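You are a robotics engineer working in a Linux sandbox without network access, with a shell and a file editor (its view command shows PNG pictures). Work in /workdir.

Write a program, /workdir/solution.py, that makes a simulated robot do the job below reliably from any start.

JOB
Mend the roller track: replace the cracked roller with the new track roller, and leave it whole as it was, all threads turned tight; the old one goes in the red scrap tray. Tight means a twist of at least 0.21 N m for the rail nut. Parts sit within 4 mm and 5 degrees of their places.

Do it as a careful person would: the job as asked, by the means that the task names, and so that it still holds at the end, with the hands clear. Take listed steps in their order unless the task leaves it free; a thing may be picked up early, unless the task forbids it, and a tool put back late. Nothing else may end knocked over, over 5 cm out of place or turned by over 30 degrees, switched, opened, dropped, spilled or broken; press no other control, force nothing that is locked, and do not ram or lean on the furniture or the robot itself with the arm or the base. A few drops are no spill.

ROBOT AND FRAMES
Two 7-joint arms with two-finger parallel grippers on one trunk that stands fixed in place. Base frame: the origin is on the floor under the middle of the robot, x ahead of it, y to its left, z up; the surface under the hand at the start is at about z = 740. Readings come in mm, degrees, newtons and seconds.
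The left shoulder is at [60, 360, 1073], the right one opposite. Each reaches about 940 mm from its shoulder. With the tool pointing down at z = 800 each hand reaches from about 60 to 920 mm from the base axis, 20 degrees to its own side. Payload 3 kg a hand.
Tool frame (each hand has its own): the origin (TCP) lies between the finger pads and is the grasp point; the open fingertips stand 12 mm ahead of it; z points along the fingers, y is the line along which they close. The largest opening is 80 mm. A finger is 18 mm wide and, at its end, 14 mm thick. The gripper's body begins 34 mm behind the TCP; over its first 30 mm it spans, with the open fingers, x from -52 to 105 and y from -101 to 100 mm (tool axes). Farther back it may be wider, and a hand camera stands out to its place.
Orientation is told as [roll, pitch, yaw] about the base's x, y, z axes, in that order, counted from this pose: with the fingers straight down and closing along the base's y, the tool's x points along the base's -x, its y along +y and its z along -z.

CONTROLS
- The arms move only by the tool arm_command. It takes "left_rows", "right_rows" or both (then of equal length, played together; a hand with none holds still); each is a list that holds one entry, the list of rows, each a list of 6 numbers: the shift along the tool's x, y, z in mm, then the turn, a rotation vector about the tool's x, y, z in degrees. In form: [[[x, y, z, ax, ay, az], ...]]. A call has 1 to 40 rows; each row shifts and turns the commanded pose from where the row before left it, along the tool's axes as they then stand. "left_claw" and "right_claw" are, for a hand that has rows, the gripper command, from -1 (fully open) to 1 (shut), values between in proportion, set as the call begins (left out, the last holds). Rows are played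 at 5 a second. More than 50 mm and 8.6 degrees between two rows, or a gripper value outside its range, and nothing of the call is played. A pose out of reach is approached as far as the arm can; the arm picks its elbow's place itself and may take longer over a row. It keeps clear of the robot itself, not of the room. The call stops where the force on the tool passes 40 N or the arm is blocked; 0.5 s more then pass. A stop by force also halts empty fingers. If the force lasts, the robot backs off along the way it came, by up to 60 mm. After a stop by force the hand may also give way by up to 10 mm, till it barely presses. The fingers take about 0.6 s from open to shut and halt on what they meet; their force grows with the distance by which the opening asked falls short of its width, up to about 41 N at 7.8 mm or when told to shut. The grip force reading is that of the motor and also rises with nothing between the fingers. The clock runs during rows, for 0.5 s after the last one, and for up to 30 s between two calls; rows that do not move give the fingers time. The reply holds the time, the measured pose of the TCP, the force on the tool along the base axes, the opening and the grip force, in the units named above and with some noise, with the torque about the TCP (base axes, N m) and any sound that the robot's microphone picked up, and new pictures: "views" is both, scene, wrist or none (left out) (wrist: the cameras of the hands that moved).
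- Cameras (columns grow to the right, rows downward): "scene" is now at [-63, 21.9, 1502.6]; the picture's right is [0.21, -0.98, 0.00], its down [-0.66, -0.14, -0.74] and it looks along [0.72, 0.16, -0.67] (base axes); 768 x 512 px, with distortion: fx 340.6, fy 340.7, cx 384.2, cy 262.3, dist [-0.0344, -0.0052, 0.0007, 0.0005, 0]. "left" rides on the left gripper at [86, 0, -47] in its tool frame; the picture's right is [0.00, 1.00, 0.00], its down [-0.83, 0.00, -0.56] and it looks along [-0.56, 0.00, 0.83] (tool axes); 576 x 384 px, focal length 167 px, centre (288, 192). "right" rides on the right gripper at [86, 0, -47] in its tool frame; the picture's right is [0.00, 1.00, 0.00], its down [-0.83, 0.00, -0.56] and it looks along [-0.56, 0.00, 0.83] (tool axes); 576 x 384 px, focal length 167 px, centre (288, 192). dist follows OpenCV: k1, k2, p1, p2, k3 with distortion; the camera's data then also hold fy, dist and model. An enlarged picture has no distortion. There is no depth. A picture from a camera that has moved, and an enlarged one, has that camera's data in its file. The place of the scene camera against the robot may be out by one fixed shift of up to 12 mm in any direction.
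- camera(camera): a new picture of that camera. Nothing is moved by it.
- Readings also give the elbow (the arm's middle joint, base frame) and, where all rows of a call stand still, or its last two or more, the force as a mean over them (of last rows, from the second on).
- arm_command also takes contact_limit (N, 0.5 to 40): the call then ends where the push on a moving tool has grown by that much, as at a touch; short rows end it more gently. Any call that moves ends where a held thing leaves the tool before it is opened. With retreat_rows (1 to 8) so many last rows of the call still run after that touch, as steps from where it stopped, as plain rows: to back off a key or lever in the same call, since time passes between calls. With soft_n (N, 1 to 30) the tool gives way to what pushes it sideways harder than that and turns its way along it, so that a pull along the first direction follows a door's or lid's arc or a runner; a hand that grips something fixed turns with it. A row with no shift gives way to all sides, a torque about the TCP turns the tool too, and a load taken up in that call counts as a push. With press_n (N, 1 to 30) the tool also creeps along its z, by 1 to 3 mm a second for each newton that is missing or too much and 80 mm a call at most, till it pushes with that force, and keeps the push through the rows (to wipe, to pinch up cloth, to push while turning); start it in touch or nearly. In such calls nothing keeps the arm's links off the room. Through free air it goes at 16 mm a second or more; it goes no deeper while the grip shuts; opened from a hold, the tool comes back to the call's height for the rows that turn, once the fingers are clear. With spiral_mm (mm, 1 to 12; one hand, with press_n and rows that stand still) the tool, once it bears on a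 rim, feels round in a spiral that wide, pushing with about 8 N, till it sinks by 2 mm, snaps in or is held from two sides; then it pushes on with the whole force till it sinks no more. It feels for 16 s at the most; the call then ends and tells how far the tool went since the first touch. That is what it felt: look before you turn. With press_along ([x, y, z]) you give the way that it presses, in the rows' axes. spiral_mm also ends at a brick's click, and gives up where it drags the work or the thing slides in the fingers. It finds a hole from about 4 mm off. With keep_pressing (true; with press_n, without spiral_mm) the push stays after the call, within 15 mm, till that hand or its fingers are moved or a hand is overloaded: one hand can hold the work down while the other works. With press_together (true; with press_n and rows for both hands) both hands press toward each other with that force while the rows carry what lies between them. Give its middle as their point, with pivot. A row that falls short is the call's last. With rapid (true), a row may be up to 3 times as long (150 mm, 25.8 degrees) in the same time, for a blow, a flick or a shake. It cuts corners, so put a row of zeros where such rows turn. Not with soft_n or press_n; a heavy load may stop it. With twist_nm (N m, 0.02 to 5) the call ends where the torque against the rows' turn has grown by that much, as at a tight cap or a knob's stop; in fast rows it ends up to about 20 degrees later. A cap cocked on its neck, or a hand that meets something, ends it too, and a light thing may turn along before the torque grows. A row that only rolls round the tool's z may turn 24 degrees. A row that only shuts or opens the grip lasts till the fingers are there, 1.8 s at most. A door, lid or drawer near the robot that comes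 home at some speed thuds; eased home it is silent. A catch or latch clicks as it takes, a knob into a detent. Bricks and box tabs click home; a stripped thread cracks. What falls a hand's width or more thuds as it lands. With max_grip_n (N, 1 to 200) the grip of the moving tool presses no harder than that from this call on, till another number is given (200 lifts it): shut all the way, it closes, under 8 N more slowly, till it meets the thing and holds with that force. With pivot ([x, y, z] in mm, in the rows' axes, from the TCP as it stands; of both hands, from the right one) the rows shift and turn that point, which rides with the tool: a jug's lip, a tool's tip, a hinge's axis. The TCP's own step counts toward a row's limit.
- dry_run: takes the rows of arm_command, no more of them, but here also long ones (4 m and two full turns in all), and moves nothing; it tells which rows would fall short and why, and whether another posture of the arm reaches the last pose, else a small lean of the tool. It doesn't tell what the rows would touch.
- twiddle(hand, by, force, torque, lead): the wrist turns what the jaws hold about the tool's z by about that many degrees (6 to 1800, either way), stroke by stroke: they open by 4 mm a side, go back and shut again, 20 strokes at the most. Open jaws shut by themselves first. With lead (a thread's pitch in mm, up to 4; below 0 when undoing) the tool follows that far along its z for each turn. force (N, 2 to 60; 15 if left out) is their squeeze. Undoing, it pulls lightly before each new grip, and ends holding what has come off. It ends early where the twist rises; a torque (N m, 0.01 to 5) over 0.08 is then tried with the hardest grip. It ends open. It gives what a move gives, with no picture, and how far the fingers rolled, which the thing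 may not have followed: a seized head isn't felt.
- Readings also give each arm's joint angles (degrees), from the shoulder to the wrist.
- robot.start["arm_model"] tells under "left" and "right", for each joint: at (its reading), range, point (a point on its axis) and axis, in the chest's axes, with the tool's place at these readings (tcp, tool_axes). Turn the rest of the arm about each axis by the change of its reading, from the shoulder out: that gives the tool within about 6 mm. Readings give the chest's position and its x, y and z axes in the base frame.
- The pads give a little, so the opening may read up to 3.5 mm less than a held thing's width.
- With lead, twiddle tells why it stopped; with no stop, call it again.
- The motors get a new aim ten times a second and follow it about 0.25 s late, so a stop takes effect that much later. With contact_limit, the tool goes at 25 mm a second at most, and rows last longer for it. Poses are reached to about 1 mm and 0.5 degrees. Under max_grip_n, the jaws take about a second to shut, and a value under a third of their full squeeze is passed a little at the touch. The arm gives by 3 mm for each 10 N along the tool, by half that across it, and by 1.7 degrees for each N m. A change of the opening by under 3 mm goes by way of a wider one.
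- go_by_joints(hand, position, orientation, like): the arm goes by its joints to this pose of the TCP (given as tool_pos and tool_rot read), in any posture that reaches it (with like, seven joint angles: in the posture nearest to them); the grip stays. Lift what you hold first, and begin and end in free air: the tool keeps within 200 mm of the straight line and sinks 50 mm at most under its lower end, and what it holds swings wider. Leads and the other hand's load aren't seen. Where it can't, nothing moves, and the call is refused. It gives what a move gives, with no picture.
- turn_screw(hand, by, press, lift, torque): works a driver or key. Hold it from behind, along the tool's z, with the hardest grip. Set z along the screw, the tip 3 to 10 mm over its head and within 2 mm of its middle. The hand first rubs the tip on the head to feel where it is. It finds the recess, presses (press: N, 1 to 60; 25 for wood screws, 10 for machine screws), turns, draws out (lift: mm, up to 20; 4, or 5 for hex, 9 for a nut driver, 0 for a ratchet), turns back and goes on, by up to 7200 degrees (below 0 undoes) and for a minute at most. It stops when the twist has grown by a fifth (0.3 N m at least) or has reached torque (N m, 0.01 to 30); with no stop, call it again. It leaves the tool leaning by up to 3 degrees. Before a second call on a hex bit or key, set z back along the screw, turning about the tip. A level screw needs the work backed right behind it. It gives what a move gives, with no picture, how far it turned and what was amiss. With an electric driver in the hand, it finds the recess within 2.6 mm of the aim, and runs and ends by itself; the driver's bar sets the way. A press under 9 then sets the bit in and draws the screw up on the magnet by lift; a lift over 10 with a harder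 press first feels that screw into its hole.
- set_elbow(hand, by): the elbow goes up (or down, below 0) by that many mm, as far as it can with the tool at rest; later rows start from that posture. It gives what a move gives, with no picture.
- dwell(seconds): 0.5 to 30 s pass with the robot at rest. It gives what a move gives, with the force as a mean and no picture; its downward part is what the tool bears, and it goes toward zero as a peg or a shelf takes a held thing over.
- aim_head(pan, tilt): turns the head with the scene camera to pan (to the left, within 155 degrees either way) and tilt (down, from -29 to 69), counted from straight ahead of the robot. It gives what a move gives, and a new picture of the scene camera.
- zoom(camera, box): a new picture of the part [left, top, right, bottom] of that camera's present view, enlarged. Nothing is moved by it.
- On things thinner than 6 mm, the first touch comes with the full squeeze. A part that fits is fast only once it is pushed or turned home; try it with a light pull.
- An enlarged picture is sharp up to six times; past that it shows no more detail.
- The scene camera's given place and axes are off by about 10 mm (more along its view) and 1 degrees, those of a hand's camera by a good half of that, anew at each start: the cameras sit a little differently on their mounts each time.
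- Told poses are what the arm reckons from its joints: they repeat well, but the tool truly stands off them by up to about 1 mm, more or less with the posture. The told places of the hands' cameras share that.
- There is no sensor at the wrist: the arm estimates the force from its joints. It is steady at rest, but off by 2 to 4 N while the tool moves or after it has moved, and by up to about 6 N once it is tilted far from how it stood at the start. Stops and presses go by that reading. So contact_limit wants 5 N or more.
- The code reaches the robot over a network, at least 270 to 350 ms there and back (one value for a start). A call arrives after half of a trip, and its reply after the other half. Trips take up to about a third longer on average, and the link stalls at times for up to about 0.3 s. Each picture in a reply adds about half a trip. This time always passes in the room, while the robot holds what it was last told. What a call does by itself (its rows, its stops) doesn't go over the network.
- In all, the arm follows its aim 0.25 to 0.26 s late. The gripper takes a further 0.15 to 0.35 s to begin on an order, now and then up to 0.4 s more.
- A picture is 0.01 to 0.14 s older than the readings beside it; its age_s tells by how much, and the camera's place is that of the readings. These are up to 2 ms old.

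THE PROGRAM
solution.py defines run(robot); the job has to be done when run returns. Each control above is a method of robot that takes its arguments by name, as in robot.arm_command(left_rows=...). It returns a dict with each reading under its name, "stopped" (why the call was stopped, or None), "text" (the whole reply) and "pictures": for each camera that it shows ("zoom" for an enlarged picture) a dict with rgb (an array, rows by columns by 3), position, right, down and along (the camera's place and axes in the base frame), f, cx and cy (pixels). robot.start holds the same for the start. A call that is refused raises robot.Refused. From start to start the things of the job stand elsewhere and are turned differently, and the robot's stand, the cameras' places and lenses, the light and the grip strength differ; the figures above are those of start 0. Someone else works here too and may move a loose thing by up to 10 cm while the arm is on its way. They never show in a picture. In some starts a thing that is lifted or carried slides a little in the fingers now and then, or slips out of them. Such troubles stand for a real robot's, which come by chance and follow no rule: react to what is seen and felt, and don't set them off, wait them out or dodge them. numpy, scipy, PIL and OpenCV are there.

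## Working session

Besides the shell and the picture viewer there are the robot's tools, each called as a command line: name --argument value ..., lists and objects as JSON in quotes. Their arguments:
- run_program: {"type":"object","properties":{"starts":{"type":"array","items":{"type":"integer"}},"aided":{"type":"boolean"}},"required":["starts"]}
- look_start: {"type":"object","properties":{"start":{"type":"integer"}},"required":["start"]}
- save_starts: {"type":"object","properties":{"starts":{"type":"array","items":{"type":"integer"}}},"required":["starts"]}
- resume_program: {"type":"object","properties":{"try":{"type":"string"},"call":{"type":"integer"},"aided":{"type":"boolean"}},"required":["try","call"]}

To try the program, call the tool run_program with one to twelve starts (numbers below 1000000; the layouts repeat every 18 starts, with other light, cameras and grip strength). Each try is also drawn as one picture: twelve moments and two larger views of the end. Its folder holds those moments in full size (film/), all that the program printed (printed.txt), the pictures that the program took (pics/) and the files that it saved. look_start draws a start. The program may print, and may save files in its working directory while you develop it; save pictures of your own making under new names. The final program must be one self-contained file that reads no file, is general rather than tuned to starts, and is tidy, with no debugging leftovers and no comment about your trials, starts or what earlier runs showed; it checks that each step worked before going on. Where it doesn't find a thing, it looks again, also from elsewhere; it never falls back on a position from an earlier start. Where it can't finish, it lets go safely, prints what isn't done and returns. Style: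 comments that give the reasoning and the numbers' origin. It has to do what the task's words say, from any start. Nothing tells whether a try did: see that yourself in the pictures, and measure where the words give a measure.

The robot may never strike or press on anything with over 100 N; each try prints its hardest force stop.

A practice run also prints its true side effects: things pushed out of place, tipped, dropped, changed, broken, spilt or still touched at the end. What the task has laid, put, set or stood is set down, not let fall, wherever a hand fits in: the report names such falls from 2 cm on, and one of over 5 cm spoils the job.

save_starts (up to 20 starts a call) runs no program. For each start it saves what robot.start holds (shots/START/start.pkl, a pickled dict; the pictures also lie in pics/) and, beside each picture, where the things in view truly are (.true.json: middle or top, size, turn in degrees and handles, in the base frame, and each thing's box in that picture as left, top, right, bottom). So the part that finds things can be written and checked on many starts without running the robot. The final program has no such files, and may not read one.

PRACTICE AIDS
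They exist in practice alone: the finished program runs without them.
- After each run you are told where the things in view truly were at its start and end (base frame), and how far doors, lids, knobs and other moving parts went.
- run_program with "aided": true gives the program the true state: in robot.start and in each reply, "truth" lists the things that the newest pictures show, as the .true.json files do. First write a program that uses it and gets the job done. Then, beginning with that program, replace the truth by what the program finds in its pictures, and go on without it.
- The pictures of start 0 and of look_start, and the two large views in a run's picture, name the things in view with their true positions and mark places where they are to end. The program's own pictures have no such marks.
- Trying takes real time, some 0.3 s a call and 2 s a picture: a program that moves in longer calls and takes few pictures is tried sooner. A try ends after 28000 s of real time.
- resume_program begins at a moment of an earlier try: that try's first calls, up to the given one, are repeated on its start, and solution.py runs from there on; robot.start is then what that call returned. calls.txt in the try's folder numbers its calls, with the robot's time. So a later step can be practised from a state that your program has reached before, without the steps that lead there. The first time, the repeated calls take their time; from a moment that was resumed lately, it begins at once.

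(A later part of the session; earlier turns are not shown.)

```bash
cd /workdir && cat src/40_search.py src/50_robot.py
```

```text
def colour_map(view, shape, z):
    """How far each pixel has the shape's colour; 0.3, for undecided, where height z is hidden."""
    pixels = grid(np.arange(1, view.size[1], 3), np.arange(1, view.size[0], 3))[:, ::-1]
    in_sight = np.uint8(view.shows(view.on_plane(pixels, z))).reshape((view.size[1] + 1) // 3, -1)
    in_sight = cv2.erode(cv2.resize(in_sight, view.size.tolist()), np.ones((3, 3)))
    return np.float32(np.where(in_sight, shape.colour(cv2.GaussianBlur(view.rgb, (0, 0), 1)), 0.3))


def coverage(view, patch, shape, centres, axes):
    """For the shape at each centre: the colour within it, less that beside it and past its ends."""
    across = np.cross(axes[:, 0], view.eye - centres)
    across /= np.linalg.norm(across, axis=1, keepdims=True)
    breadth = abs(across @ axes @ shape.anchors.T).max(1, keepdims=True)

    def colour(along, aside):
        points = np.stack([centres + a * axes[:, 0] + sign * aside * across for a in along for sign in (-1, 1)], 1)
        return view.sample(view.project(points), patch).mean(1)

    stations, end = shape.half[0] * np.linspace(-0.85, 0.85, 7), shape.half[0] + shape.half[2]
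    return colour(stations, 0.6 * breadth) - 0.7 * colour(stations[::2], breadth + 6) - 0.3 * colour((-end, end), 0)


def guesses(views, shape, lies, near, radius):
    """The poses within radius of near at which the shape covers a patch of its colour, best first.

    Each of lies is a pose of the shape but for its place on the table and its heading."""
    patches = [(view, colour_map(view, shape, max(lie[2, 3] for lie in lies))) for view in views]
    span = np.arange(-radius, radius + 1, 6.0)
    yaws = np.arange(-90, 90, np.degrees(9 / shape.half[0]))
    table = np.zeros((0, 6))        # score, centre, heading, lie
    for index, lie in enumerate(lies):
        centres = grid(near[0] + span, near[1] + span, [lie[2, 3]]).reshape(len(span), -1, 3)
        centres = centres[np.mean([view.sample(view.project(centres), patch) for view, patch in patches], 0) > 0.5]
        centres = centres[::len(centres) * len(lies) // 30000 + 1]
        if len(centres):
            scores = np.mean([[coverage(view, patch, shape, centres, (pose(yaw=yaw) @ lie)[:3, :3]) for yaw in yaws]
                              for view, patch in patches], 0)
            table = np.r_[table, np.c_[scores.max(0), centres, yaws[scores.argmax(0)], [index] * len(centres)]]
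    while len(table := table[table[:, 0] > 0.2]):
        _, x, y, _, yaw, index = table[table[:, 0].argmax()]
        T = pose(x, y, yaw=yaw) @ lies[int(index)]
        yield T
        table[(abs(apply(inverse(T), table[:, 1:4])) < shape.half + 6).all(1), 0] = 0


def match(shape, views, start, freedom):
    """Fit one shape. A poor fit may have caught a wrong edge, and is begun again a little aside.
    Its support counts only as far as the shape's colour fills the outline."""
    T, support = start, 0.0
    asides = [size * freedom[:, i] for size, i in grid((1, -1, 2, -2, 3, -3), (0, 1, 2)) if i == 0 or abs(size) == 3]
    for step in (np.zeros(6), *asides):
        if support < 0.8:
            found = fit([(shape, np.eye(4))], views, nudged(start, step), freedom)
            T, support = found if found[1] > support + 0.03 else (T, support)
    colours = np.concatenate([view.colours(shape, T) for view in views])
    return T, support * ramp(shape.colour(colours).mean(), 0.2, 0.5) if len(colours) > 8 else 0.0


def collar_on_top(views, T):
    """Whether a nut fitted at T is really the other way up; its blue knob is alike both ways.

    Brass, which is more red than blue, fills the collar's rim where there is one, and a third
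    of that ring on the other face."""
    vote = 0.0
    for view in views:
        face = np.sign(apply(inverse(T), view.eye)[2] - NUT_COLLAR / 2)
        rim = np.c_[circle(6.5, 16), np.full(16, (NUT_COLLAR + face * (NUT_HEIGHT + NUT_COLLAR)) / 2)]
        colours = view.sample(view.project(apply(T, rim))[None])[0]
        vote += face * ((colours[:, 0] > colours[:, 2]).mean() - 0.6)
    return vote > 0


def find_track(view, near, radius):
    """The pose of the whole track as this view shows it, and the support for it."""
    rail_places = [place for shape, place in TRACK if shape is RAIL]
    rails = islice(guesses([view], RAIL, [pose(z=TABLE_Z + rail_places[0][2, 3])], near, radius + STUD_Y), 3)
    starts = [rail @ inverse(place) for rail in rails for place in rail_places]
    # The leeway covers a camera that is not yet corrected: 20 mm and 1 degree.
    fits = [fit(TRACK, [view], start, leeway(12, 12, 12, 0.7, 0.7, 2))
            for start in starts if abs(start[:2, 3] - near).max() < radius]
    return max(fits, key=lambda found: found[1], default=(None, 0.0))


def roller_places(track):
    return [track @ pose(x=x, z=ROLLER_Z, yaw=-90) for x in ROLLER_X]


def roller_colours(view, track):
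    """The colour of each of the track's rollers, scaled to a mean of 1."""
    colours = np.array([np.median(view.colours(ROLLER, place), 0) for place in roller_places(track)])
    return colours / colours.mean(1, keepdims=True)


# --------------------------------------------------------------------------------------------
# The robot. A hand's frame lies at its TCP with z away from the fingertips and its camera
# toward -x, so that its pose reads just as tool_pos and tool_rot do.
# --------------------------------------------------------------------------------------------

class Setback(Exception):
    """A step went wrong in a way that a new attempt may mend."""


class Failure(Exception):
    """The job can't be finished."""


TOOL = np.diag([-1.0, 1.0, -1.0, 1.0])      # the tool's frame in the hand's
STILL = [0.0] * 6
WRIST_LOW, WRIST_HIGH = -209.0, 119.0       # range of the last joint, from the arm's model
WRIST_MIDDLE = (WRIST_LOW + WRIST_HIGH) / 2
NEAREST, REACH = 330.0, 800.0               # from under the shoulder, with the fingers down near the table
PITCH_LOW, PITCH_HIGH = -20.0, 50.0         # near the table, till the camera or the wrist would touch it
HANDS_APART = 76.0  # where both hold one rail; a gripper's body is 52 thick
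TOUCH = 7.0         # N; a moving arm's force reading is off by up to 4
TWIST_NOISE = 0.09  # N m; by so much the highest three of ten torque readings lie above their mean
HARDEST = 200.0     # the grip limit that lifts all limits
PLAY = 12.0         # by which open fingers are wider than a part; no more fits between the track's rollers


def gripper_boxes(opening):
    """The hand as boxes (low corner, high corner): body, camera, wrist and the slanting fingers."""
    boxes = [((-26, -101, 34), (26, 101, 100)), ((-105, -25, 34), (-26, 25, 80)),
             ((-52, -52, 44), (52, 52, 150)), ((-90, -90, 150), (90, 90, 260))]
    for bottom, top, thickness in ((-12, 0, 15), (0, 12, 22), (12, 34, 45)):
        inner, outer = opening / 2, opening / 2 + thickness
        boxes += [((-9, inner, bottom), (9, outer, top)), ((-9, -outer, bottom), (9, -inner, top))]
    return np.array(boxes, float)


def gripper_points(opening):
    return np.concatenate([box_points(low, high, 7 if low[2] < 70 else 20) for low, high in gripper_boxes(opening)])


class Camera:
    """A camera, with what has been learnt about its true place and its colour cast."""

    def __init__(self, rig, name, carrier=lambda: np.eye(4)):
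        self.rig, self.name, self.carrier = rig, name, carrier
        self.mount, self.gains = np.eye(4), np.ones(3)
        self.take_place(rig.readings)

    def take_place(self, reply):
        self.whole = View(reply["pictures"][self.name], np.eye(4))
        self.seat = inverse(self.carrier()) @ self.whole.told

    def look(self, points=None, screens=()):
        """A new view, enlarged round the points. Zooming also takes the distortion out."""
        size = self.whole.size
        middle, scale = size / 2, 1.0
        if points is not None:
            self.whole.remount(inverse(self.whole.told) @ self.carrier() @ self.seat @ self.mount)
            pixels = np.clip(self.whole.project(points), 0, size)
            scale = max(*np.ptp(pixels, axis=0) / size, 1 / 5)
            middle = np.clip((pixels.min(0) + pixels.max(0)) / 2, scale * size / 2, size - scale * size / 2)
        box = np.rint(np.r_[middle - scale * size / 2, middle + scale * size / 2]).astype(int).tolist()
        picture = self.rig.call("zoom", camera=self.name, box=box)["pictures"]["zoom"]
        grippers = [(arm.pose(), gripper_boxes(arm.width())) for arm in self.rig.arms]
        return View(picture, self.mount, self.gains, [*grippers, *screens])


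class Arm:
    def __init__(self, rig, name):
        self.rig, self.name = rig, name
        self.side = 1 if name == "left" else -1
        self.shoulder = np.array([60.0, 360.0 * self.side])
        self.aside = pose(330, 590 * self.side, 1080)       # out of the scene camera's view of the table
        self.aim = self.pose()                              # the commanded pose, from which rows count
        self.load, self.held = None, None                   # the part in the fingers and its pose in them
        self.span = None                                    # the opening at which it was gripped
        self.camera = Camera(rig, name, self.pose)

    def read(self, reading):
        return self.rig.readings[f"{self.name}_{reading}"]

    def pose(self):
        return pose(*self.read("tool_pos"), *self.read("tool_rot"))

    def width(self):
        return self.read("width")

    def stretch(self, T):
        return np.linalg.norm(T[:2, 3] - self.shoulder)

    def within_reach(self, T):
        """T, drawn toward or away from the shoulder to where the arm moves with ease."""
        stretch = self.stretch(T)
        return pose(*(T[:2, 3] - self.shoulder) * (np.clip(stretch, NEAREST, REACH - 60) / stretch - 1)) @ T

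    def bearing(self, T):
        return np.degrees(np.arctan2(*(T[:2, 3] - self.shoulder)[::-1]))

    def winding(self, T):
        """The last joint's angle at this pose, to about 13 degrees (the elbow's place has a say)."""
        return WRIST_MIDDLE + wrap(self.side * (heading(T) - self.bearing(T)) - WRIST_MIDDLE)

    def wound(self, T, winding):
        """The pose at T's place, fingers down, with the last joint at about this angle."""
        return pose(*T[:3, 3], yaw=self.bearing(T) + self.side * winding)

    def strain(self, T):
        return abs(self.winding(T) - WRIST_MIDDLE)

    def can_turn_to(self, T):
        """Near the table, fingers that lean 33 degrees away from the shoulder are in line with
        the forearm, and the wrist flips over there; 22 degrees are allowed."""
        lean = T[:2, 2] @ (self.shoulder - T[:2, 3]) / self.stretch(T)
        return self.strain(T) < WRIST_HIGH - WRIST_MIDDLE - 20 and lean < np.sin(np.radians(22))

    def way(self, start, goal, step):
        """Poses from start to goal, a row apart, turning the way round that the wrist allows."""
        a, b = [np.r_[T[:3, 3], Rotation.from_matrix(T[:3, :3]).as_euler("xyz", degrees=True)[:2],
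                      self.bearing(T) + self.side * self.winding(T)] for T in (start, goal)]
        count = max(np.linalg.norm((b - a)[:3]) / step, abs(b - a)[3:].sum() / 8, 1)
        return [pose(*at) for at in np.linspace(a, b, int(np.ceil(count - 1e-6)) + 1)]

    def command(self, control, **arguments):
        """Call a control that moves this arm, and see that the load is still there."""
        reply = self.rig.call(control, **arguments)
        self.aim = self.pose()
        if self.load:
            part, before = self.load, self.load.pose
            part.pose = self.aim @ self.held
            if self.width() < self.span - 7:
                # The hand runs on by up to 60 mm till the loss stops it.
                back = difference(part.pose, before)[:3]
                part.pose = pose(*back * 60 / max(np.linalg.norm(back), 60)) @ part.pose
                self.load, part.lost = None, True
                raise Setback(f"the {part.name} has left the fingers")
        return reply

    def play(self, rows, opening=None, **options):
        """Play rows; returns why they were stopped, or None."""
        if opening is not None:
            options[f"{self.name}_claw"] = float(np.clip(1 - opening / 40, -1, 1))
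        for first in range(0, len(rows), 40):
            batch, meant = np.array(rows[first:first + 40], float), self.aim @ TOOL
            for row in batch:
                meant = meant @ nudged(np.eye(4), row)
            reply = self.command("arm_command", **{f"{self.name}_rows": [batch.tolist()]}, **options)
            if reply["stopped"]:
                return reply["stopped"]
            # After plain rows the robot keeps its commanded pose, which the tool misses a little.
            miss = difference(meant @ TOOL, self.aim)
            if "press_n" not in options and abs(miss).max() < 3:
                self.aim = nudged(meant @ TOOL, 0.25 * miss)
        return None

    def move(self, *goals, step=40.0, **options):
        """Go straight from goal to goal; returns why the move was stopped, or None."""
        for _ in range(3):
            path = [self.aim]
            for goal in goals:
                path += self.way(path[-1], goal, step)[1:]
            rows = [difference(np.eye(4), TOOL @ inverse(a) @ b @ TOOL) for a, b in zip(path, path[1:])]
            stopped = self.play(rows, **options)
            if stopped or abs(difference(self.pose(), goals[-1])).max() < 3:
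                return stopped
            nearest = np.argmin([np.linalg.norm(difference(self.pose(), goal)) for goal in goals])
            goals = goals[nearest:]
        raise Setback(f"the {self.name} arm falls short of its goal")

    def lower(self, goal):
        """Feel the way down to 4 mm past goal; returns how far above goal the hand ends.

        A stop takes 0.25 s and the arm gives 3 mm for 10 N, so 15 mm/s adds about 12 N to a touch.
        Where the touch is due, the hand goes at a third of that."""
        heights = [z for z in range(3, -4, -1) if goal[2, 3] + z < self.aim[2, 3]] + [-4]
        self.move(*[raised(goal, z) for z in heights], step=3, contact_limit=TOUCH)
        return self.pose()[2, 3] - goal[2, 3]

    def stroke(self, sense, opening, pitch=0.0, lowest=0.0, **options):
        """Set the fingers, then roll the wrist clockwise (sense 1) or back to near the end of its
        range. The hand follows a thread of this pitch, but not below the height given as lowest.
        Returns the degrees asked for and the stop, if any."""
        end = WRIST_LOW + 20 if sense * self.side > 0 else WRIST_HIGH - 20
        by = self.side * (self.read("joint angles")[6] - end)
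        sink = min(pitch * by / 360, self.aim[2, 3] - lowest)
        count = int(abs(by) / 24) + 1
        rows = [STILL] * 3 + [[0, 0, sink / count, 0, 0, by / count]] * count
        return abs(by), self.play(rows, opening, **options)

    def twists(self, count):
        """Roll clockwise in steps of 6 degrees; returns the torque against each."""
        torques = []
        for _ in range(count):
            self.play([[0, 0, 0, 0, 0, 6]])
            torques.append(self.read("wrist_torque")[2])
        return np.array(torques)

    def grip(self, part, width):
        """Close the fingers on a part that is so wide between them."""
        self.play([STILL] * 4, opening=0, max_grip_n=HARDEST)
        self.span = self.width()
        if abs(self.span - width) > 4:      # the pads give by up to 3.5 mm
            self.play([STILL], width + PLAY)
            raise Setback(f"the fingers missed the {part.name}")
        self.note_hold(part, part.pose)

    def note_hold(self, part, T):
        """Take the part as held at about T. The pads square it up, and a bar's two ends are alike."""
        local = inverse(self.pose()) @ T
        pitch = np.arctan2(local[0, 2], local[2, 2]) if part.shape is NUT else np.arctan(-local[2, 0] / local[0, 0])
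        roll = 90 if self.span > 2 * part.half[1] + 9 else 0        # a rail on its side
        self.load, self.held = part, pose(local[0, 3], 0, local[2, 3], roll, np.degrees(pitch))
        part.pose = self.pose() @ self.held

    def holds_squarely(self):
        """Whether the load is held well enough to be fitted: upright, and not by its far end."""
        return angle_between(self.held[:3, 2], UP) < 10 and abs(self.held[0, 3]) < 0.6 * self.load.half[0]

    def let_go(self):
        """Open the fingers just clear of the load."""
        self.load = None
        self.play([STILL], self.span + PLAY)


class Rig:
    """The robot with its newest readings."""

    def __init__(self, robot):
        self.robot, self.readings = robot, dict(robot.start)
        self.scene = Camera(self, "scene")
        self.left, self.right = self.arms = Arm(self, "left"), Arm(self, "right")

    def call(self, control, **arguments):
        try:
            reply = getattr(self.robot, control)(**arguments)
        except self.robot.Refused as refusal:
            raise Setback(f"{control} was refused: {refusal}") from refusal
        self.readings.update(reply)
        return reply
```

```bash
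cd /workdir && cat src/60_bench.py src/70_handling.py
```

```text
# --------------------------------------------------------------------------------------------
# The bench: what is where, and where there is room for a hand or a part.
# --------------------------------------------------------------------------------------------

class Part:
    """A loose thing, with its pose as last seen, its home on the track and its spot on the table."""

    # The size of its box, and how far above its middle the TCP holds it. The fingertips stand
    # 12 mm ahead of the TCP and have to clear what the part lies on, and the gripper's body has
    # to clear the stud that sticks out of a rail.
    KINDS = {NUT: ((2 * NUT_RADIUS, 2 * NUT_RADIUS, NUT_HEIGHT), 7.0),
             RAIL: ((RAIL_LENGTH, RAIL_WIDTH, RAIL_HEIGHT), 11.0),
             ROLLER: ((AXLE_LENGTH, 2 * ROLLER_RADIUS, 2 * ROLLER_RADIUS), 1.0),
             CRACKED_ROLLER: ((AXLE_LENGTH, 2 * ROLLER_RADIUS, 2 * ROLLER_RADIUS), 1.0),
             TRAY: ((TRAY_LENGTH, TRAY_WIDTH, TRAY_HEIGHT), None)}

    def __init__(self, name, shape):
        self.name, self.shape = name, shape
        self.pose = self.home = self.spot = None
        self.lost = False       # whether it has left the fingers since it was last seen
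        size, self.grip_height = self.KINDS[shape]
        self.half = np.array(size) / 2
        self.is_roller = shape in (ROLLER, CRACKED_ROLLER)
        # The share of its outline that a picture has to show. Other grey bars look much like a roller.
        self.proof = 0.7 if shape is ROLLER else 0.6
        x, y, z = self.half
        self.boxes = np.array([(-self.half, self.half)])
        if self.is_roller:      # the tube with its caps, rounded in three steps, and the axle
            halves = np.array([(100, y, 13), (100, 21.5, 20), (100, 15, z), (x, 4, 4)])
            self.boxes = np.stack([-halves, halves], 1)
        elif shape is TRAY:     # four walls
            self.boxes = np.array([((-x, -y, -z), (x, 4 - y, z)), ((-x, y - 4, -z), (x, y, z)),
                                   ((-x, -y, -z), (4 - x, y, z)), ((x - 4, -y, -z), (x, y, z))])
        self.points = np.concatenate([box_points(*box, 8) for box in self.boxes])

    def corners(self, T, margin=0.0):
        return apply(T, (self.half + margin) * grid((-1, 1), (-1, 1), (-1, 1)))

    def tilt(self):
        return angle_between(self.pose[:3, 2], UP)

    def is_fallen_rail(self):
        return self.shape is RAIL and self.tilt() > 45

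    def width(self):
        return RAIL_HEIGHT if self.is_fallen_rail() else 2 * self.half[1]

    def opening(self):
        return self.width() + PLAY

    def lying(self, T):
        """T, raised or lowered till the part touches the table."""
        return raised(T, TABLE_Z - self.corners(T)[:, 2].min())

    def lies(self):
        """The ways in which it can lie on the table, as poses but for place and heading."""
        rolls = {NUT: (0, 90, -90, 180), RAIL: (0, 90)}.get(self.shape, [0])
        return [self.lying(pose(roll=roll)) for roll in rolls]

    def attitudes(self, T):
        """Poses at T's place that look alike from afar, and the leeway that spans their gaps."""
        if self.shape is NUT:
            turns = [(0, 0), (180, 0), *grid((45, 90, 135), range(0, 360, 45))]
            return [pose(*T[:3, 3], roll=roll, yaw=yaw) for roll, yaw in turns], leeway(4, 4, 4, 12, 12, 12)
        rolls = (0, 90) if self.shape is RAIL else [0]
        level = pose(*T[:3, 3], pitch=angle_between(T[:3, 0], UP) - 90, yaw=heading(T))
        return [level @ pose(roll=roll) for roll in rolls], leeway(10, 5, 6, 10 * (self.shape is RAIL), 3, 2, axes=level)

    def leeway(self, T):
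        """How far off a guess may be. Heights and tilts are all but fixed by what things lie on."""
        if self.shape is NUT:
            return np.c_[leeway(4, 4, 2), leeway(yaw=12, axes=T)]
        level = pose(yaw=heading(T))
        return leeway(10, 5, yaw=2, axes=level) if self.shape is TRAY else leeway(6, 4, 2, 0, 0.7, 2, axes=level)

    def hold_leeway(self, hand):
        """The same in the fingers, where it can only slide and turn between the pads."""
        slide, spin = (3, 12) if self.shape is NUT else (10, 0)
        return np.c_[leeway(x=slide, z=4, pitch=3, axes=hand), leeway(y=0.5, roll=0.3, yaw=0.3, axes=hand),
                     leeway(yaw=spin, axes=self.pose)]

    def seen_at(self, T):
        """Take a measured pose, without its noise in height and tilt if it is all but flat on the table."""
        flats = [pose(*T[:2, 3], yaw=heading(T)) @ lie for lie in self.lies()]
        self.pose = next((flat for flat in flats if abs(difference(flat, T)).max() < 3), T)
        self.lost = False

    def is_home(self, proud=2.5):
        """Whether it was last seen at its home, or up to so many mm straight above it.

        One end of a roller that misses its pocket lifts its middle by 4.5 mm."""
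        offset = self.pose[:3, 3] - self.home[:3, 3]
        askew = abs(wrap(angle_between(self.pose[:3, 0], self.home[:3, 0]), 180))
        return (np.linalg.norm(offset[:2]) < 4 and abs(offset[2]) < proud
                and (self.shape is NUT or askew < 3) and (self.is_roller or self.tilt() < 12))

    def grips(self):
        """The poses in which a hand could hold it as it lies, each with what speaks against it."""
        T = self.pose
        if self.shape is NUT:
            # A fallen nut is best taken with the camera lowered on the side of its top, since
            # the hand can pitch much farther the other way to stand it up.
            lobes = at_height(T @ pose(z=NUT_COLLAR / 2), T[2, 3])[:3, 3]
            behind = np.degrees(np.arctan2(-T[1, 2], -T[0, 2]))
            yaws = [(0, behind), (60, behind + 180)] if 20 < self.tilt() < 160 else grid([0], range(0, 360, 15))
            for cost, yaw in yaws:
                for pitch, lift in grid((PITCH_LOW, 0) if self.tilt() > 20 else [0], (0, 1, 3)):
                    yield cost + pitch + 5 * lift, pose(*lobes, 0, pitch, yaw) @ pose(z=self.grip_height + lift)
            return
        middle, height = 0, self.grip_height
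        if self.is_fallen_rail():       # half of it is left to the other hand, which will stand it up
            T = max((T @ pose(yaw=turn) @ pose(roll=-90) for turn in (0, 180)), key=lambda F: F[2, 2])
            middle, height = -HANDS_APART / 2, 3
        # A round roller can be gripped with the hand leaning away from what is beside it, and a
        # flat-sided rail by its upper edge.
        leans, lifts = ((0, -7, 7, -14, 14), (0, 5)) if self.is_roller else ([0], (0, 4, 8, 11))
        for turn, shift, lean, lift in grid((0, 180), self.half[0] * np.linspace(-0.72, 0.72, 19), leans, lifts):
            yield (abs(shift - middle) + abs(lean) + 5 * lift + turn / 5 * (self.shape is RAIL),
                   T @ pose(yaw=turn) @ pose(shift, roll=lean) @ pose(z=height + lift + abs(lean) / 7))


def fill_hull(image, pixels):
    cv2.fillConvexPoly(image, cv2.convexHull(np.int32(np.rint(pixels))), 1)


class Bench:
    """Maps of the table, as arrays of square cells over all that the arms can reach."""

    CELL = 3.0
    XS, YS = np.arange(120, 1130, CELL), np.arange(-700, 1000, CELL)

    def __init__(self):
        self.places = grid(self.XS, self.YS, [TABLE_Z]).reshape(len(self.XS), len(self.YS), 3)
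        self.ground = np.full(self.places.shape[:2], TABLE_Z)       # the top of all but the loose parts
        self.table = np.ones(self.ground.shape, np.uint8)           # 1 within the table's outline
        self.track, self.parts = None, []
        self.barred = []                                            # poses that a hand couldn't get to

    def cells(self, points):
        index = np.rint((np.asarray(points)[..., :2] - self.places[0, 0, :2]) / self.CELL).astype(int)
        return tuple(np.moveaxis(np.clip(index, 0, np.array(self.ground.shape) - 1), -1, 0))

    def stamp(self, relief, corners):
        """Raise the relief, under the hull of some points, to the highest of them."""
        covered = np.zeros(relief.shape, np.uint8)
        fill_hull(covered, np.c_[self.cells(corners)[::-1]])
        np.maximum(relief, covered * corners[:, 2].max(), out=relief)

    def chart(self, view):
        """Enter the track's frame, and whatever else the scene view shows that isn't bare table."""
        smooth = cv2.GaussianBlur(view.rgb, (0, 0), 1.2)
        _, saturation, value = hue_saturation_value(smooth)
        bare = table_top(smooth) > 0.5
        # The floor has the table's hue, but two thirds of its saturation and a third of its brightness.
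        top = bare & (saturation > 0.78 * np.percentile(saturation[bare], 70))
        top &= value > 0.45 * np.median(value[top])
        patches = ndimage.label(ndimage.binary_opening(top, iterations=3))[0]
        outline = np.zeros(bare.shape, np.uint8)
        fill_hull(outline, np.argwhere(patches == np.bincount(patches[patches > 0]).argmax())[:, ::-1])
        self.table = view.sample(view.project(self.places), outline)
        bare = outline * bare
        # What the known things hide counts as bare.
        for low, high in FRAME:
            fill_hull(bare, view.project(apply(self.track, box_corners(low - 4, high + 4))))
        for part in self.parts:
            fill_hull(bare, view.project(part.corners(part.pose, 4)))
        other = np.float32(ndimage.binary_opening(bare == 0, iterations=2))
        # A thing is tall, like the leaflet's board, if it hides the table right up to 180 mm above
        # its foot. The rest is taken as low, which also keeps parts off the table's edges.
        hidden = [view.sample(view.project(self.places + z * UP), other) > 0.5 for z in range(0, 181, 10)]
        self.ground = TABLE_Z + np.where(np.all(hidden, 0), 280, hidden[0] * REST_HEIGHT)
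        for box in FRAME:
            self.stamp(self.ground, apply(self.track, box_corners(*box)))

    def screens(self, part):
        """All that is known to stand on the table but one part, as screens for a view."""
        return [(self.track, FRAME)] + [(other.pose, other.boxes) for other in self.parts if other is not part]

    def relief(self, without, margin):
        """The top of everything but one part, each thing widened by margin."""
        relief = self.ground.copy()
        for part in self.parts:
            if part is not without:
                for box in part.boxes:
                    self.stamp(relief, apply(part.pose, box_corners(*box)))
        cells = 2 * round(margin / self.CELL) + 1
        return cv2.dilate(relief, cv2.getStructuringElement(cv2.MORPH_ELLIPSE, (cells, cells)))

    def headroom(self, relief, T, points):
        """How far points that ride with T could sink before one of them meets the relief."""
        points = apply(T, points)
        return (points[:, 2] - relief[self.cells(points)]).min()

    def free_spot(self, part, arms, held=None):
        """A pose near its home at which the first of the arms can lay the part on bare table.

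        Room is wanted all round, in case it falls over, rolls or is moved there."""
        held = pose(z=-part.grip_height) if held is None else held
        slant = np.degrees(np.arctan2(-held[2, 0], held[0, 0]))
        lie = part.lying(pose(pitch=np.clip(20 - wrap(slant + 20), PITCH_LOW, PITCH_HIGH)) @ placed(held, np.eye(4)))
        relief = self.relief(part, 0)
        for other in self.parts:
            for T in (other.pose, other.spot):
                if other is not part and T is not None:
                    self.stamp(relief, other.corners(T))
        # The distances to anything, to what is too tall for the gripper's body, and to the table's edge.
        room, elbow_room, inland = [ndimage.distance_transform_edt(free) * self.CELL
                                    for free in (relief <= TABLE_Z, relief <= TABLE_Z + 55, self.table)]
        centres = self.places[::3, ::3].reshape(-1, 3)
        stretch = np.array([np.linalg.norm(centres[:, :2] - arm.shoulder, axis=1) for arm in arms])
        ease = np.minimum(stretch.min(0) - NEAREST, REACH - 30 - stretch.max(0))
        costs = (np.linalg.norm(centres - part.home[:3, 3], axis=1) + 2 * np.maximum(70 - ease, 0)
                 + 2 * np.maximum(130 - inland[self.cells(centres)], 0)
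                 + 2 * np.maximum((90 if part.shape is NUT else 130) - elbow_room[self.cells(centres)], 0))
        centres, costs = centres[ease > 0], costs[ease > 0]
        plan = np.r_[box_points(-part.half * (1, 1, 0), part.half * (1, 1, 0), 15),
                     grid([0], np.array([-1, 1]) * (part.opening() / 2 + 12), [0])]
        options = []
        for yaw in range(0, 360, 30):
            gap = room[self.cells(centres[:, None] + apply(pose(yaw=yaw), plan))].min(1)
            turn = abs(wrap(yaw - heading(part.home))) * (0.1 if part.shape is NUT else 0.5)
            cost = costs + turn + 5 * np.maximum(50 - gap, 0)
            options += [(c, *centre[:2], yaw) for c, centre in zip(cost[gap > 15], centres[gap > 15])]
        relief, points = ndimage.maximum_filter(relief, 7), gripper_points(part.opening())
        for _, x, y, yaw in sorted(options):
            spot = pose(x, y, yaw=yaw) @ lie
            hand = spot @ inverse(held)
            if arms[0].can_turn_to(hand) and self.headroom(relief, hand, points) >= min(
                    2, apply(hand, points)[:, 2].min() - TABLE_Z):
                return spot
        raise Failure(f"there is no room on the table for the {part.name}")

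    def grasp(self, part, arm):
        """The best pose of the hand round a part. The maps err on the safe side, so where they
        leave no room, the pose that comes nearest to fitting is tried by feel."""
        if part.is_home() and part.shape is not NUT:
            return raised(placed(part.home, part.pose), part.grip_height)
        relief, points = self.relief(part, 4), gripper_points(part.opening())

        def drawback(grip):
            cost, T = grip
            cost += 500 * sum(abs(difference(T, barred)).max() < 25 for barred in self.barred)
            return cost + arm.strain(T) / 20 + 100 * max(1.5 - self.headroom(relief, T, points), 0)

        return min((grip for grip in part.grips() if arm.can_turn_to(grip[1])), key=drawback)[1]


# --------------------------------------------------------------------------------------------
# Handling: finding, gripping, carrying and setting down any of the parts.
# --------------------------------------------------------------------------------------------

class Handler:
    def __init__(self, robot):
        self.rig, self.bench = Rig(robot), Bench()

    def route(self, arm, goal, opening):
        """Poses that lead over all that is in the way to goal, or to just above what stands there.

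        A load goes straight up first, and gets more clearance, as it may slide in the fingers."""
        points, clearance = gripper_points(opening), 10
        if arm.load:
            points, clearance = np.r_[points, apply(arm.held, arm.load.points)], 22
        relief, start, routes = self.bench.relief(arm.load, 12), arm.aim, []
        # The hand turns with its fingers down, lest the wrist flip over. Close to something tall,
        # it may have to shift before it turns, or to go round it.
        first, last = levelled(start), levelled(goal)
        inward = pose(*(0.35 * (start[:2, 3] + goal[:2, 3]) + 0.3 * arm.shoulder))
        for turn_at in (None, start, goal, inward):
            turn = [] if turn_at is None else [placed(first, turn_at), placed(last, turn_at)]
            path = [at_height(start, 0)]
            for corner in (first, *turn, last, goal):
                path += arm.way(path[-1], at_height(corner, 0), 15)[1:]
            floor = np.array([clearance - self.bench.headroom(relief, T, points) for T in path])
            routes.append((floor.max() + len(path), path, floor))
        _, path, floor = min(routes, key=lambda route: route[0])
        heights = ndimage.maximum_filter1d(floor, 3)
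        ahead, behind = np.maximum.accumulate(heights[::-1])[::-1], np.maximum.accumulate(heights)
        slope = np.linspace(start[2, 3], goal[2, 3], len(path))
        heights = np.maximum(ahead if arm.load else np.minimum(ahead, behind), slope)
        return [at_height(T, z) for T, z in zip(path + [goal], [*heights, max(floor[-1], goal[2, 3])])]

    def travel(self, arm, goal, opening=None):
        goals = self.route(arm, goal, max(arm.width(), opening or 0))
        if arm.move(*goals, step=20 if arm.load else 40, opening=opening):
            raise Setback(f"the {arm.name} arm was stopped on its way")

    def make_way(self, arm):
        if abs(difference(arm.aim, arm.aside)).max() > 5:
            self.travel(arm, arm.aside)

    def candidates(self, part, views, near, radius):
        """The few poses at which whole views seem to show the part, best first. It takes more
        than one view to tell the height of a part that lies on or against other things."""
        bench, starts = self.bench, []
        relief = bench.relief(part, 0)
        propped = grid(range(0, 101, 10), range(-18, 19, 9)) if len(views) > 1 else [(0, 0)]
        for lie in part.lies():
            lies = [placed(pose(pitch=pitch) @ lie, raised(lie, z)) for z, pitch in propped]
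            starts += islice((T for T in guesses(views, part.shape, lies, near, radius)
                              if bench.table[bench.cells(T[:3, 3])] and bench.headroom(relief, T, part.points) < 20), 10)
        if len(views) > 1 and part.home is not None:
            starts.append(part.home)
        if len(views) > 1 and part.is_roller:       # grey on grey, between two of the track's rollers
            starts += [bench.track @ pose(x, 0, ROLLER_Z + 33, yaw=-90) for x in np.convolve(ROLLER_X, (0.5, 0.5), "valid")]
        found = [match(part.shape, views, T, part.attitudes(T)[1] if len(views) > 1 else 1.4 * part.leeway(T))
                 for T in starts]
        return [T for T, support in sorted(found, key=lambda fitted: -fitted[1])[:4] if support > 0.3]

    @staticmethod
    def accept(part, fits):
        """Take the best of some fits as the part's pose, if it is good enough and above the table."""
        fits = [(T, support) for T, support in fits if T[2, 3] > TABLE_Z + part.half.min() - 8]
        T, support = max(fits, key=lambda fitted: fitted[1], default=(None, 0.0))
        if support > part.proof:
            part.seen_at(T)
        return support > part.proof

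    def confirm(self, part, camera, *poses):
        """Look closely for the part at each of the poses."""
        screens, margin = self.bench.screens(part), 2 * part.half[1]
        return self.accept(part, [match(part.shape, [camera.look(part.corners(T, margin), screens)], T, part.leeway(T))
                                  for T in poses])

    def overlook(self, part):
        """Where on the whole table the scene camera seems to show the part."""
        view = self.rig.scene.look(screens=self.bench.screens(part))
        return self.candidates(part, [view], self.bench.track[:2, 3], 650)

    def circle(self, part, arm, T, points=None):
        """Views of a place from three sides."""
        views = []
        for winding in sorted((-150, -45, 60), reverse=bool(arm.winding(arm.aim) > -45)):
            station = arm.within_reach(arm.wound(at_height(T, TABLE_Z + 230), winding) @ pose(-50))
            self.travel(arm, arm.wound(station, winding))
            views.append(arm.camera.look(points, self.bench.screens(part)))
        return views

    def leads(self, part, arm):
        """Where a missing part may be: by where it was, as seen from the head, and all over the table."""
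        if part.pose is not None:
            yield from self.candidates(part, self.circle(part, arm, part.pose), part.pose[:2, 3], 220)
            self.make_way(arm)
            yield from self.overlook(part)
        for x, y in ((450, 500), (700, 450), (700, 100), (450, 150), (500, -150)):
            near = (x, arm.side * y)
            yield from self.candidates(part, self.circle(part, arm, pose(*near)), near, 260)

    def search(self, part, arm):
        """Find a part that isn't where it was, however it lies now."""
        print(f"Looking for the {part.name}.")
        before = part.pose
        for lead in self.leads(part, arm):
            views = self.circle(part, arm, lead, part.corners(lead, 30))
            starts, freedom = part.attitudes(lead)
            if self.accept(part, [match(part.shape, views, T, freedom) for T in starts]):
                # A rail looks alike both ways round and both ways up. It is taken to have turned
                # as little as can be, and to have fallen over toward its top.
                if part.shape is RAIL and part.pose[:3, 0] @ before[:3, 0] < 0:
                    part.pose = part.pose @ pose(yaw=180)
                if part.is_fallen_rail() and part.pose[:2, 2] @ difference(before, part.pose)[:2] < 0:
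                    part.pose = part.pose @ pose(roll=180)
                if part.shape is NUT and collar_on_top(views, part.pose):
                    part.seen_at(part.pose @ pose(z=NUT_COLLAR, roll=180))
                return
        raise Failure(f"the {part.name} is nowhere to be seen")

    def locate(self, part, arm):
        """Find a part with the scene camera while the arms are aside, or else with this arm's camera."""
        if not self.confirm(part, self.rig.scene, *self.overlook(part)):
            self.search(part, arm)
            self.make_way(arm)

    def inspect(self, part, arm):
        """Bring the hand's camera over the part and measure where it lies now."""
        for _ in range(5):
            if part.lost:
                self.search(part, arm)
            if arm.stretch(part.pose) > REACH + 15:
                return
            before = part.pose
            self.travel(arm, raised(self.bench.grasp(part, arm), 60), part.opening())
            part.lost = not self.confirm(part, arm.camera, before)
            if not part.lost and np.linalg.norm(part.pose[:3, 3] - before[:3, 3]) < 10:
                return
        raise Setback(f"the {part.name} doesn't stay where it is seen")

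    def reach_round(self, part, arm, grasp):
        """Bring the open fingers down round a part, by feel."""
        above = at_height(grasp, max(arm.aim[2, 3], grasp[2, 3]))
        arm.move(above, at_height(grasp, min(above[2, 3], grasp[2, 3] + 45)), step=15)
        if arm.move(grasp, step=4, contact_limit=TOUCH + 2) and arm.pose()[2, 3] > grasp[2, 3] + 3:
            self.bench.barred.append(grasp)
            raise Setback(f"the fingers met something on their way to the {part.name}")

    def pick(self, part, arm):
        """Close the fingers on a part, wherever it is now. If it is too far, the other hand brings it."""
        self.inspect(part, arm)
        if arm.stretch(part.pose) > REACH + 15:
            other = self.rig.right if arm is self.rig.left else self.rig.left
            if other.stretch(part.pose) > REACH:
                raise Failure(f"the {part.name} lies out of reach")
            self.make_way(arm)
            self.pick(part, other)
            self.pass_on(other)
            self.inspect(part, arm)
        self.reach_round(part, arm, self.bench.grasp(part, arm))
        arm.grip(part, part.width())

    def fetch(self, part, arm):
        """Get a part into the fingers the right way up, by as many new grips as it takes."""
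        for other in self.rig.arms:
            if other is not arm:
                self.pass_on(other)
        for _ in range(5):
            if not arm.load:
                self.pick(part, arm)
            if arm.holds_squarely():
                return
            if part.is_fallen_rail() and abs(arm.held[0, 3] - HANDS_APART / 2) < 20:
                self.stand_up(part)
            else:
                self.park(arm)
        raise Setback(f"the {part.name} can't be gripped squarely")

    def stand_up(self, rail):
        """Stand up a rail that the left hand holds on its side. A hand can't roll by a quarter
        turn near the table, so both meet in the air, each leaning 45 degrees to its own side."""
        left, right = self.rig.arms
        meeting = pose(430, 0, TABLE_Z + 260)
        self.present(left, meeting @ pose(roll=90))
        left.move(meeting @ pose(roll=45) @ inverse(left.held))
        self.check_hold(left)
        grasp = rail.pose @ pose(HANDS_APART - left.held[0, 3], 0, rail.grip_height, yaw=180)
        self.travel(right, grasp @ pose(z=150), RAIL_WIDTH + 2 * PLAY)
        if right.move(grasp, step=5, contact_limit=2 * TOUCH):
            right.move(grasp @ pose(z=150))
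            raise Setback(f"the right hand met something on its way to the {rail.name}")
        try:
            right.grip(rail, RAIL_WIDTH)
            left.let_go()
        finally:
            free = right if left.load else left
            free.move(free.aim @ pose(z=150), step=15)
        self.make_way(left)
        self.pass_on(right)

    def check_hold(self, arm):
        """Measure how the load sits in the fingers."""
        part = arm.load
        arm.command("dwell", seconds=0.5)
        # A roller's ends are out of sight of the hand that holds it.
        cameras = [arm.camera, self.rig.scene] if part.is_roller else [arm.camera]
        views = [camera.look(part.corners(part.pose, 30), self.bench.screens(part)) for camera in cameras]
        T, support = match(part.shape, views, part.pose, part.hold_leeway(arm.pose()))
        if support > 0.3:
            arm.note_hold(part, T)

    def present(self, arm, goal):
        """Carry the load to above goal; returns the hand's pose that puts it at goal."""
        part, start = arm.load, arm.aim
        top = self.route(arm, goal @ inverse(arm.held), arm.width())[0]
        if top[2, 3] > start[2, 3] + 1 and arm.move(top, step=4, contact_limit=2 * TOUCH):
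            arm.lower(start)
            self.release(arm)
            raise Setback(f"the {part.name} sticks")
        self.check_hold(arm)
        self.travel(arm, goal @ inverse(arm.held))
        self.check_hold(arm)
        seat = goal @ inverse(arm.held)
        arm.move(at_height(seat, arm.aim[2, 3]), step=8)
        return seat

    @staticmethod
    def release(arm):
        arm.let_go()
        arm.move(raised(arm.aim, 45), step=12)

    def set_down(self, arm, seat):
        """Lower the load and let go, if it comes to rest with the hand at seat."""
        if arm.lower(seat) > 5 and arm.lower(seat) > 5:
            return False
        self.release(arm)
        return True

    def park(self, arm, *others):
        """Lay the load on the table, where the other arms given can reach it too."""
        part = arm.load
        part.spot = self.bench.free_spot(part, [arm, *others], arm.held)
        if not self.set_down(arm, self.present(arm, part.spot)):
            self.bench.stamp(self.bench.ground, part.corners(part.spot))
            raise Setback(f"something is in the way of the {part.name}")
        part.lost = part.shape is NUT and part.tilt() > 10       # it has yet to settle on a face

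    def pass_on(self, arm):
        """Leave the table, and the load if there is one, to the other arm."""
        if arm.load:
            self.park(arm, *self.rig.arms)
        self.make_way(arm)
```

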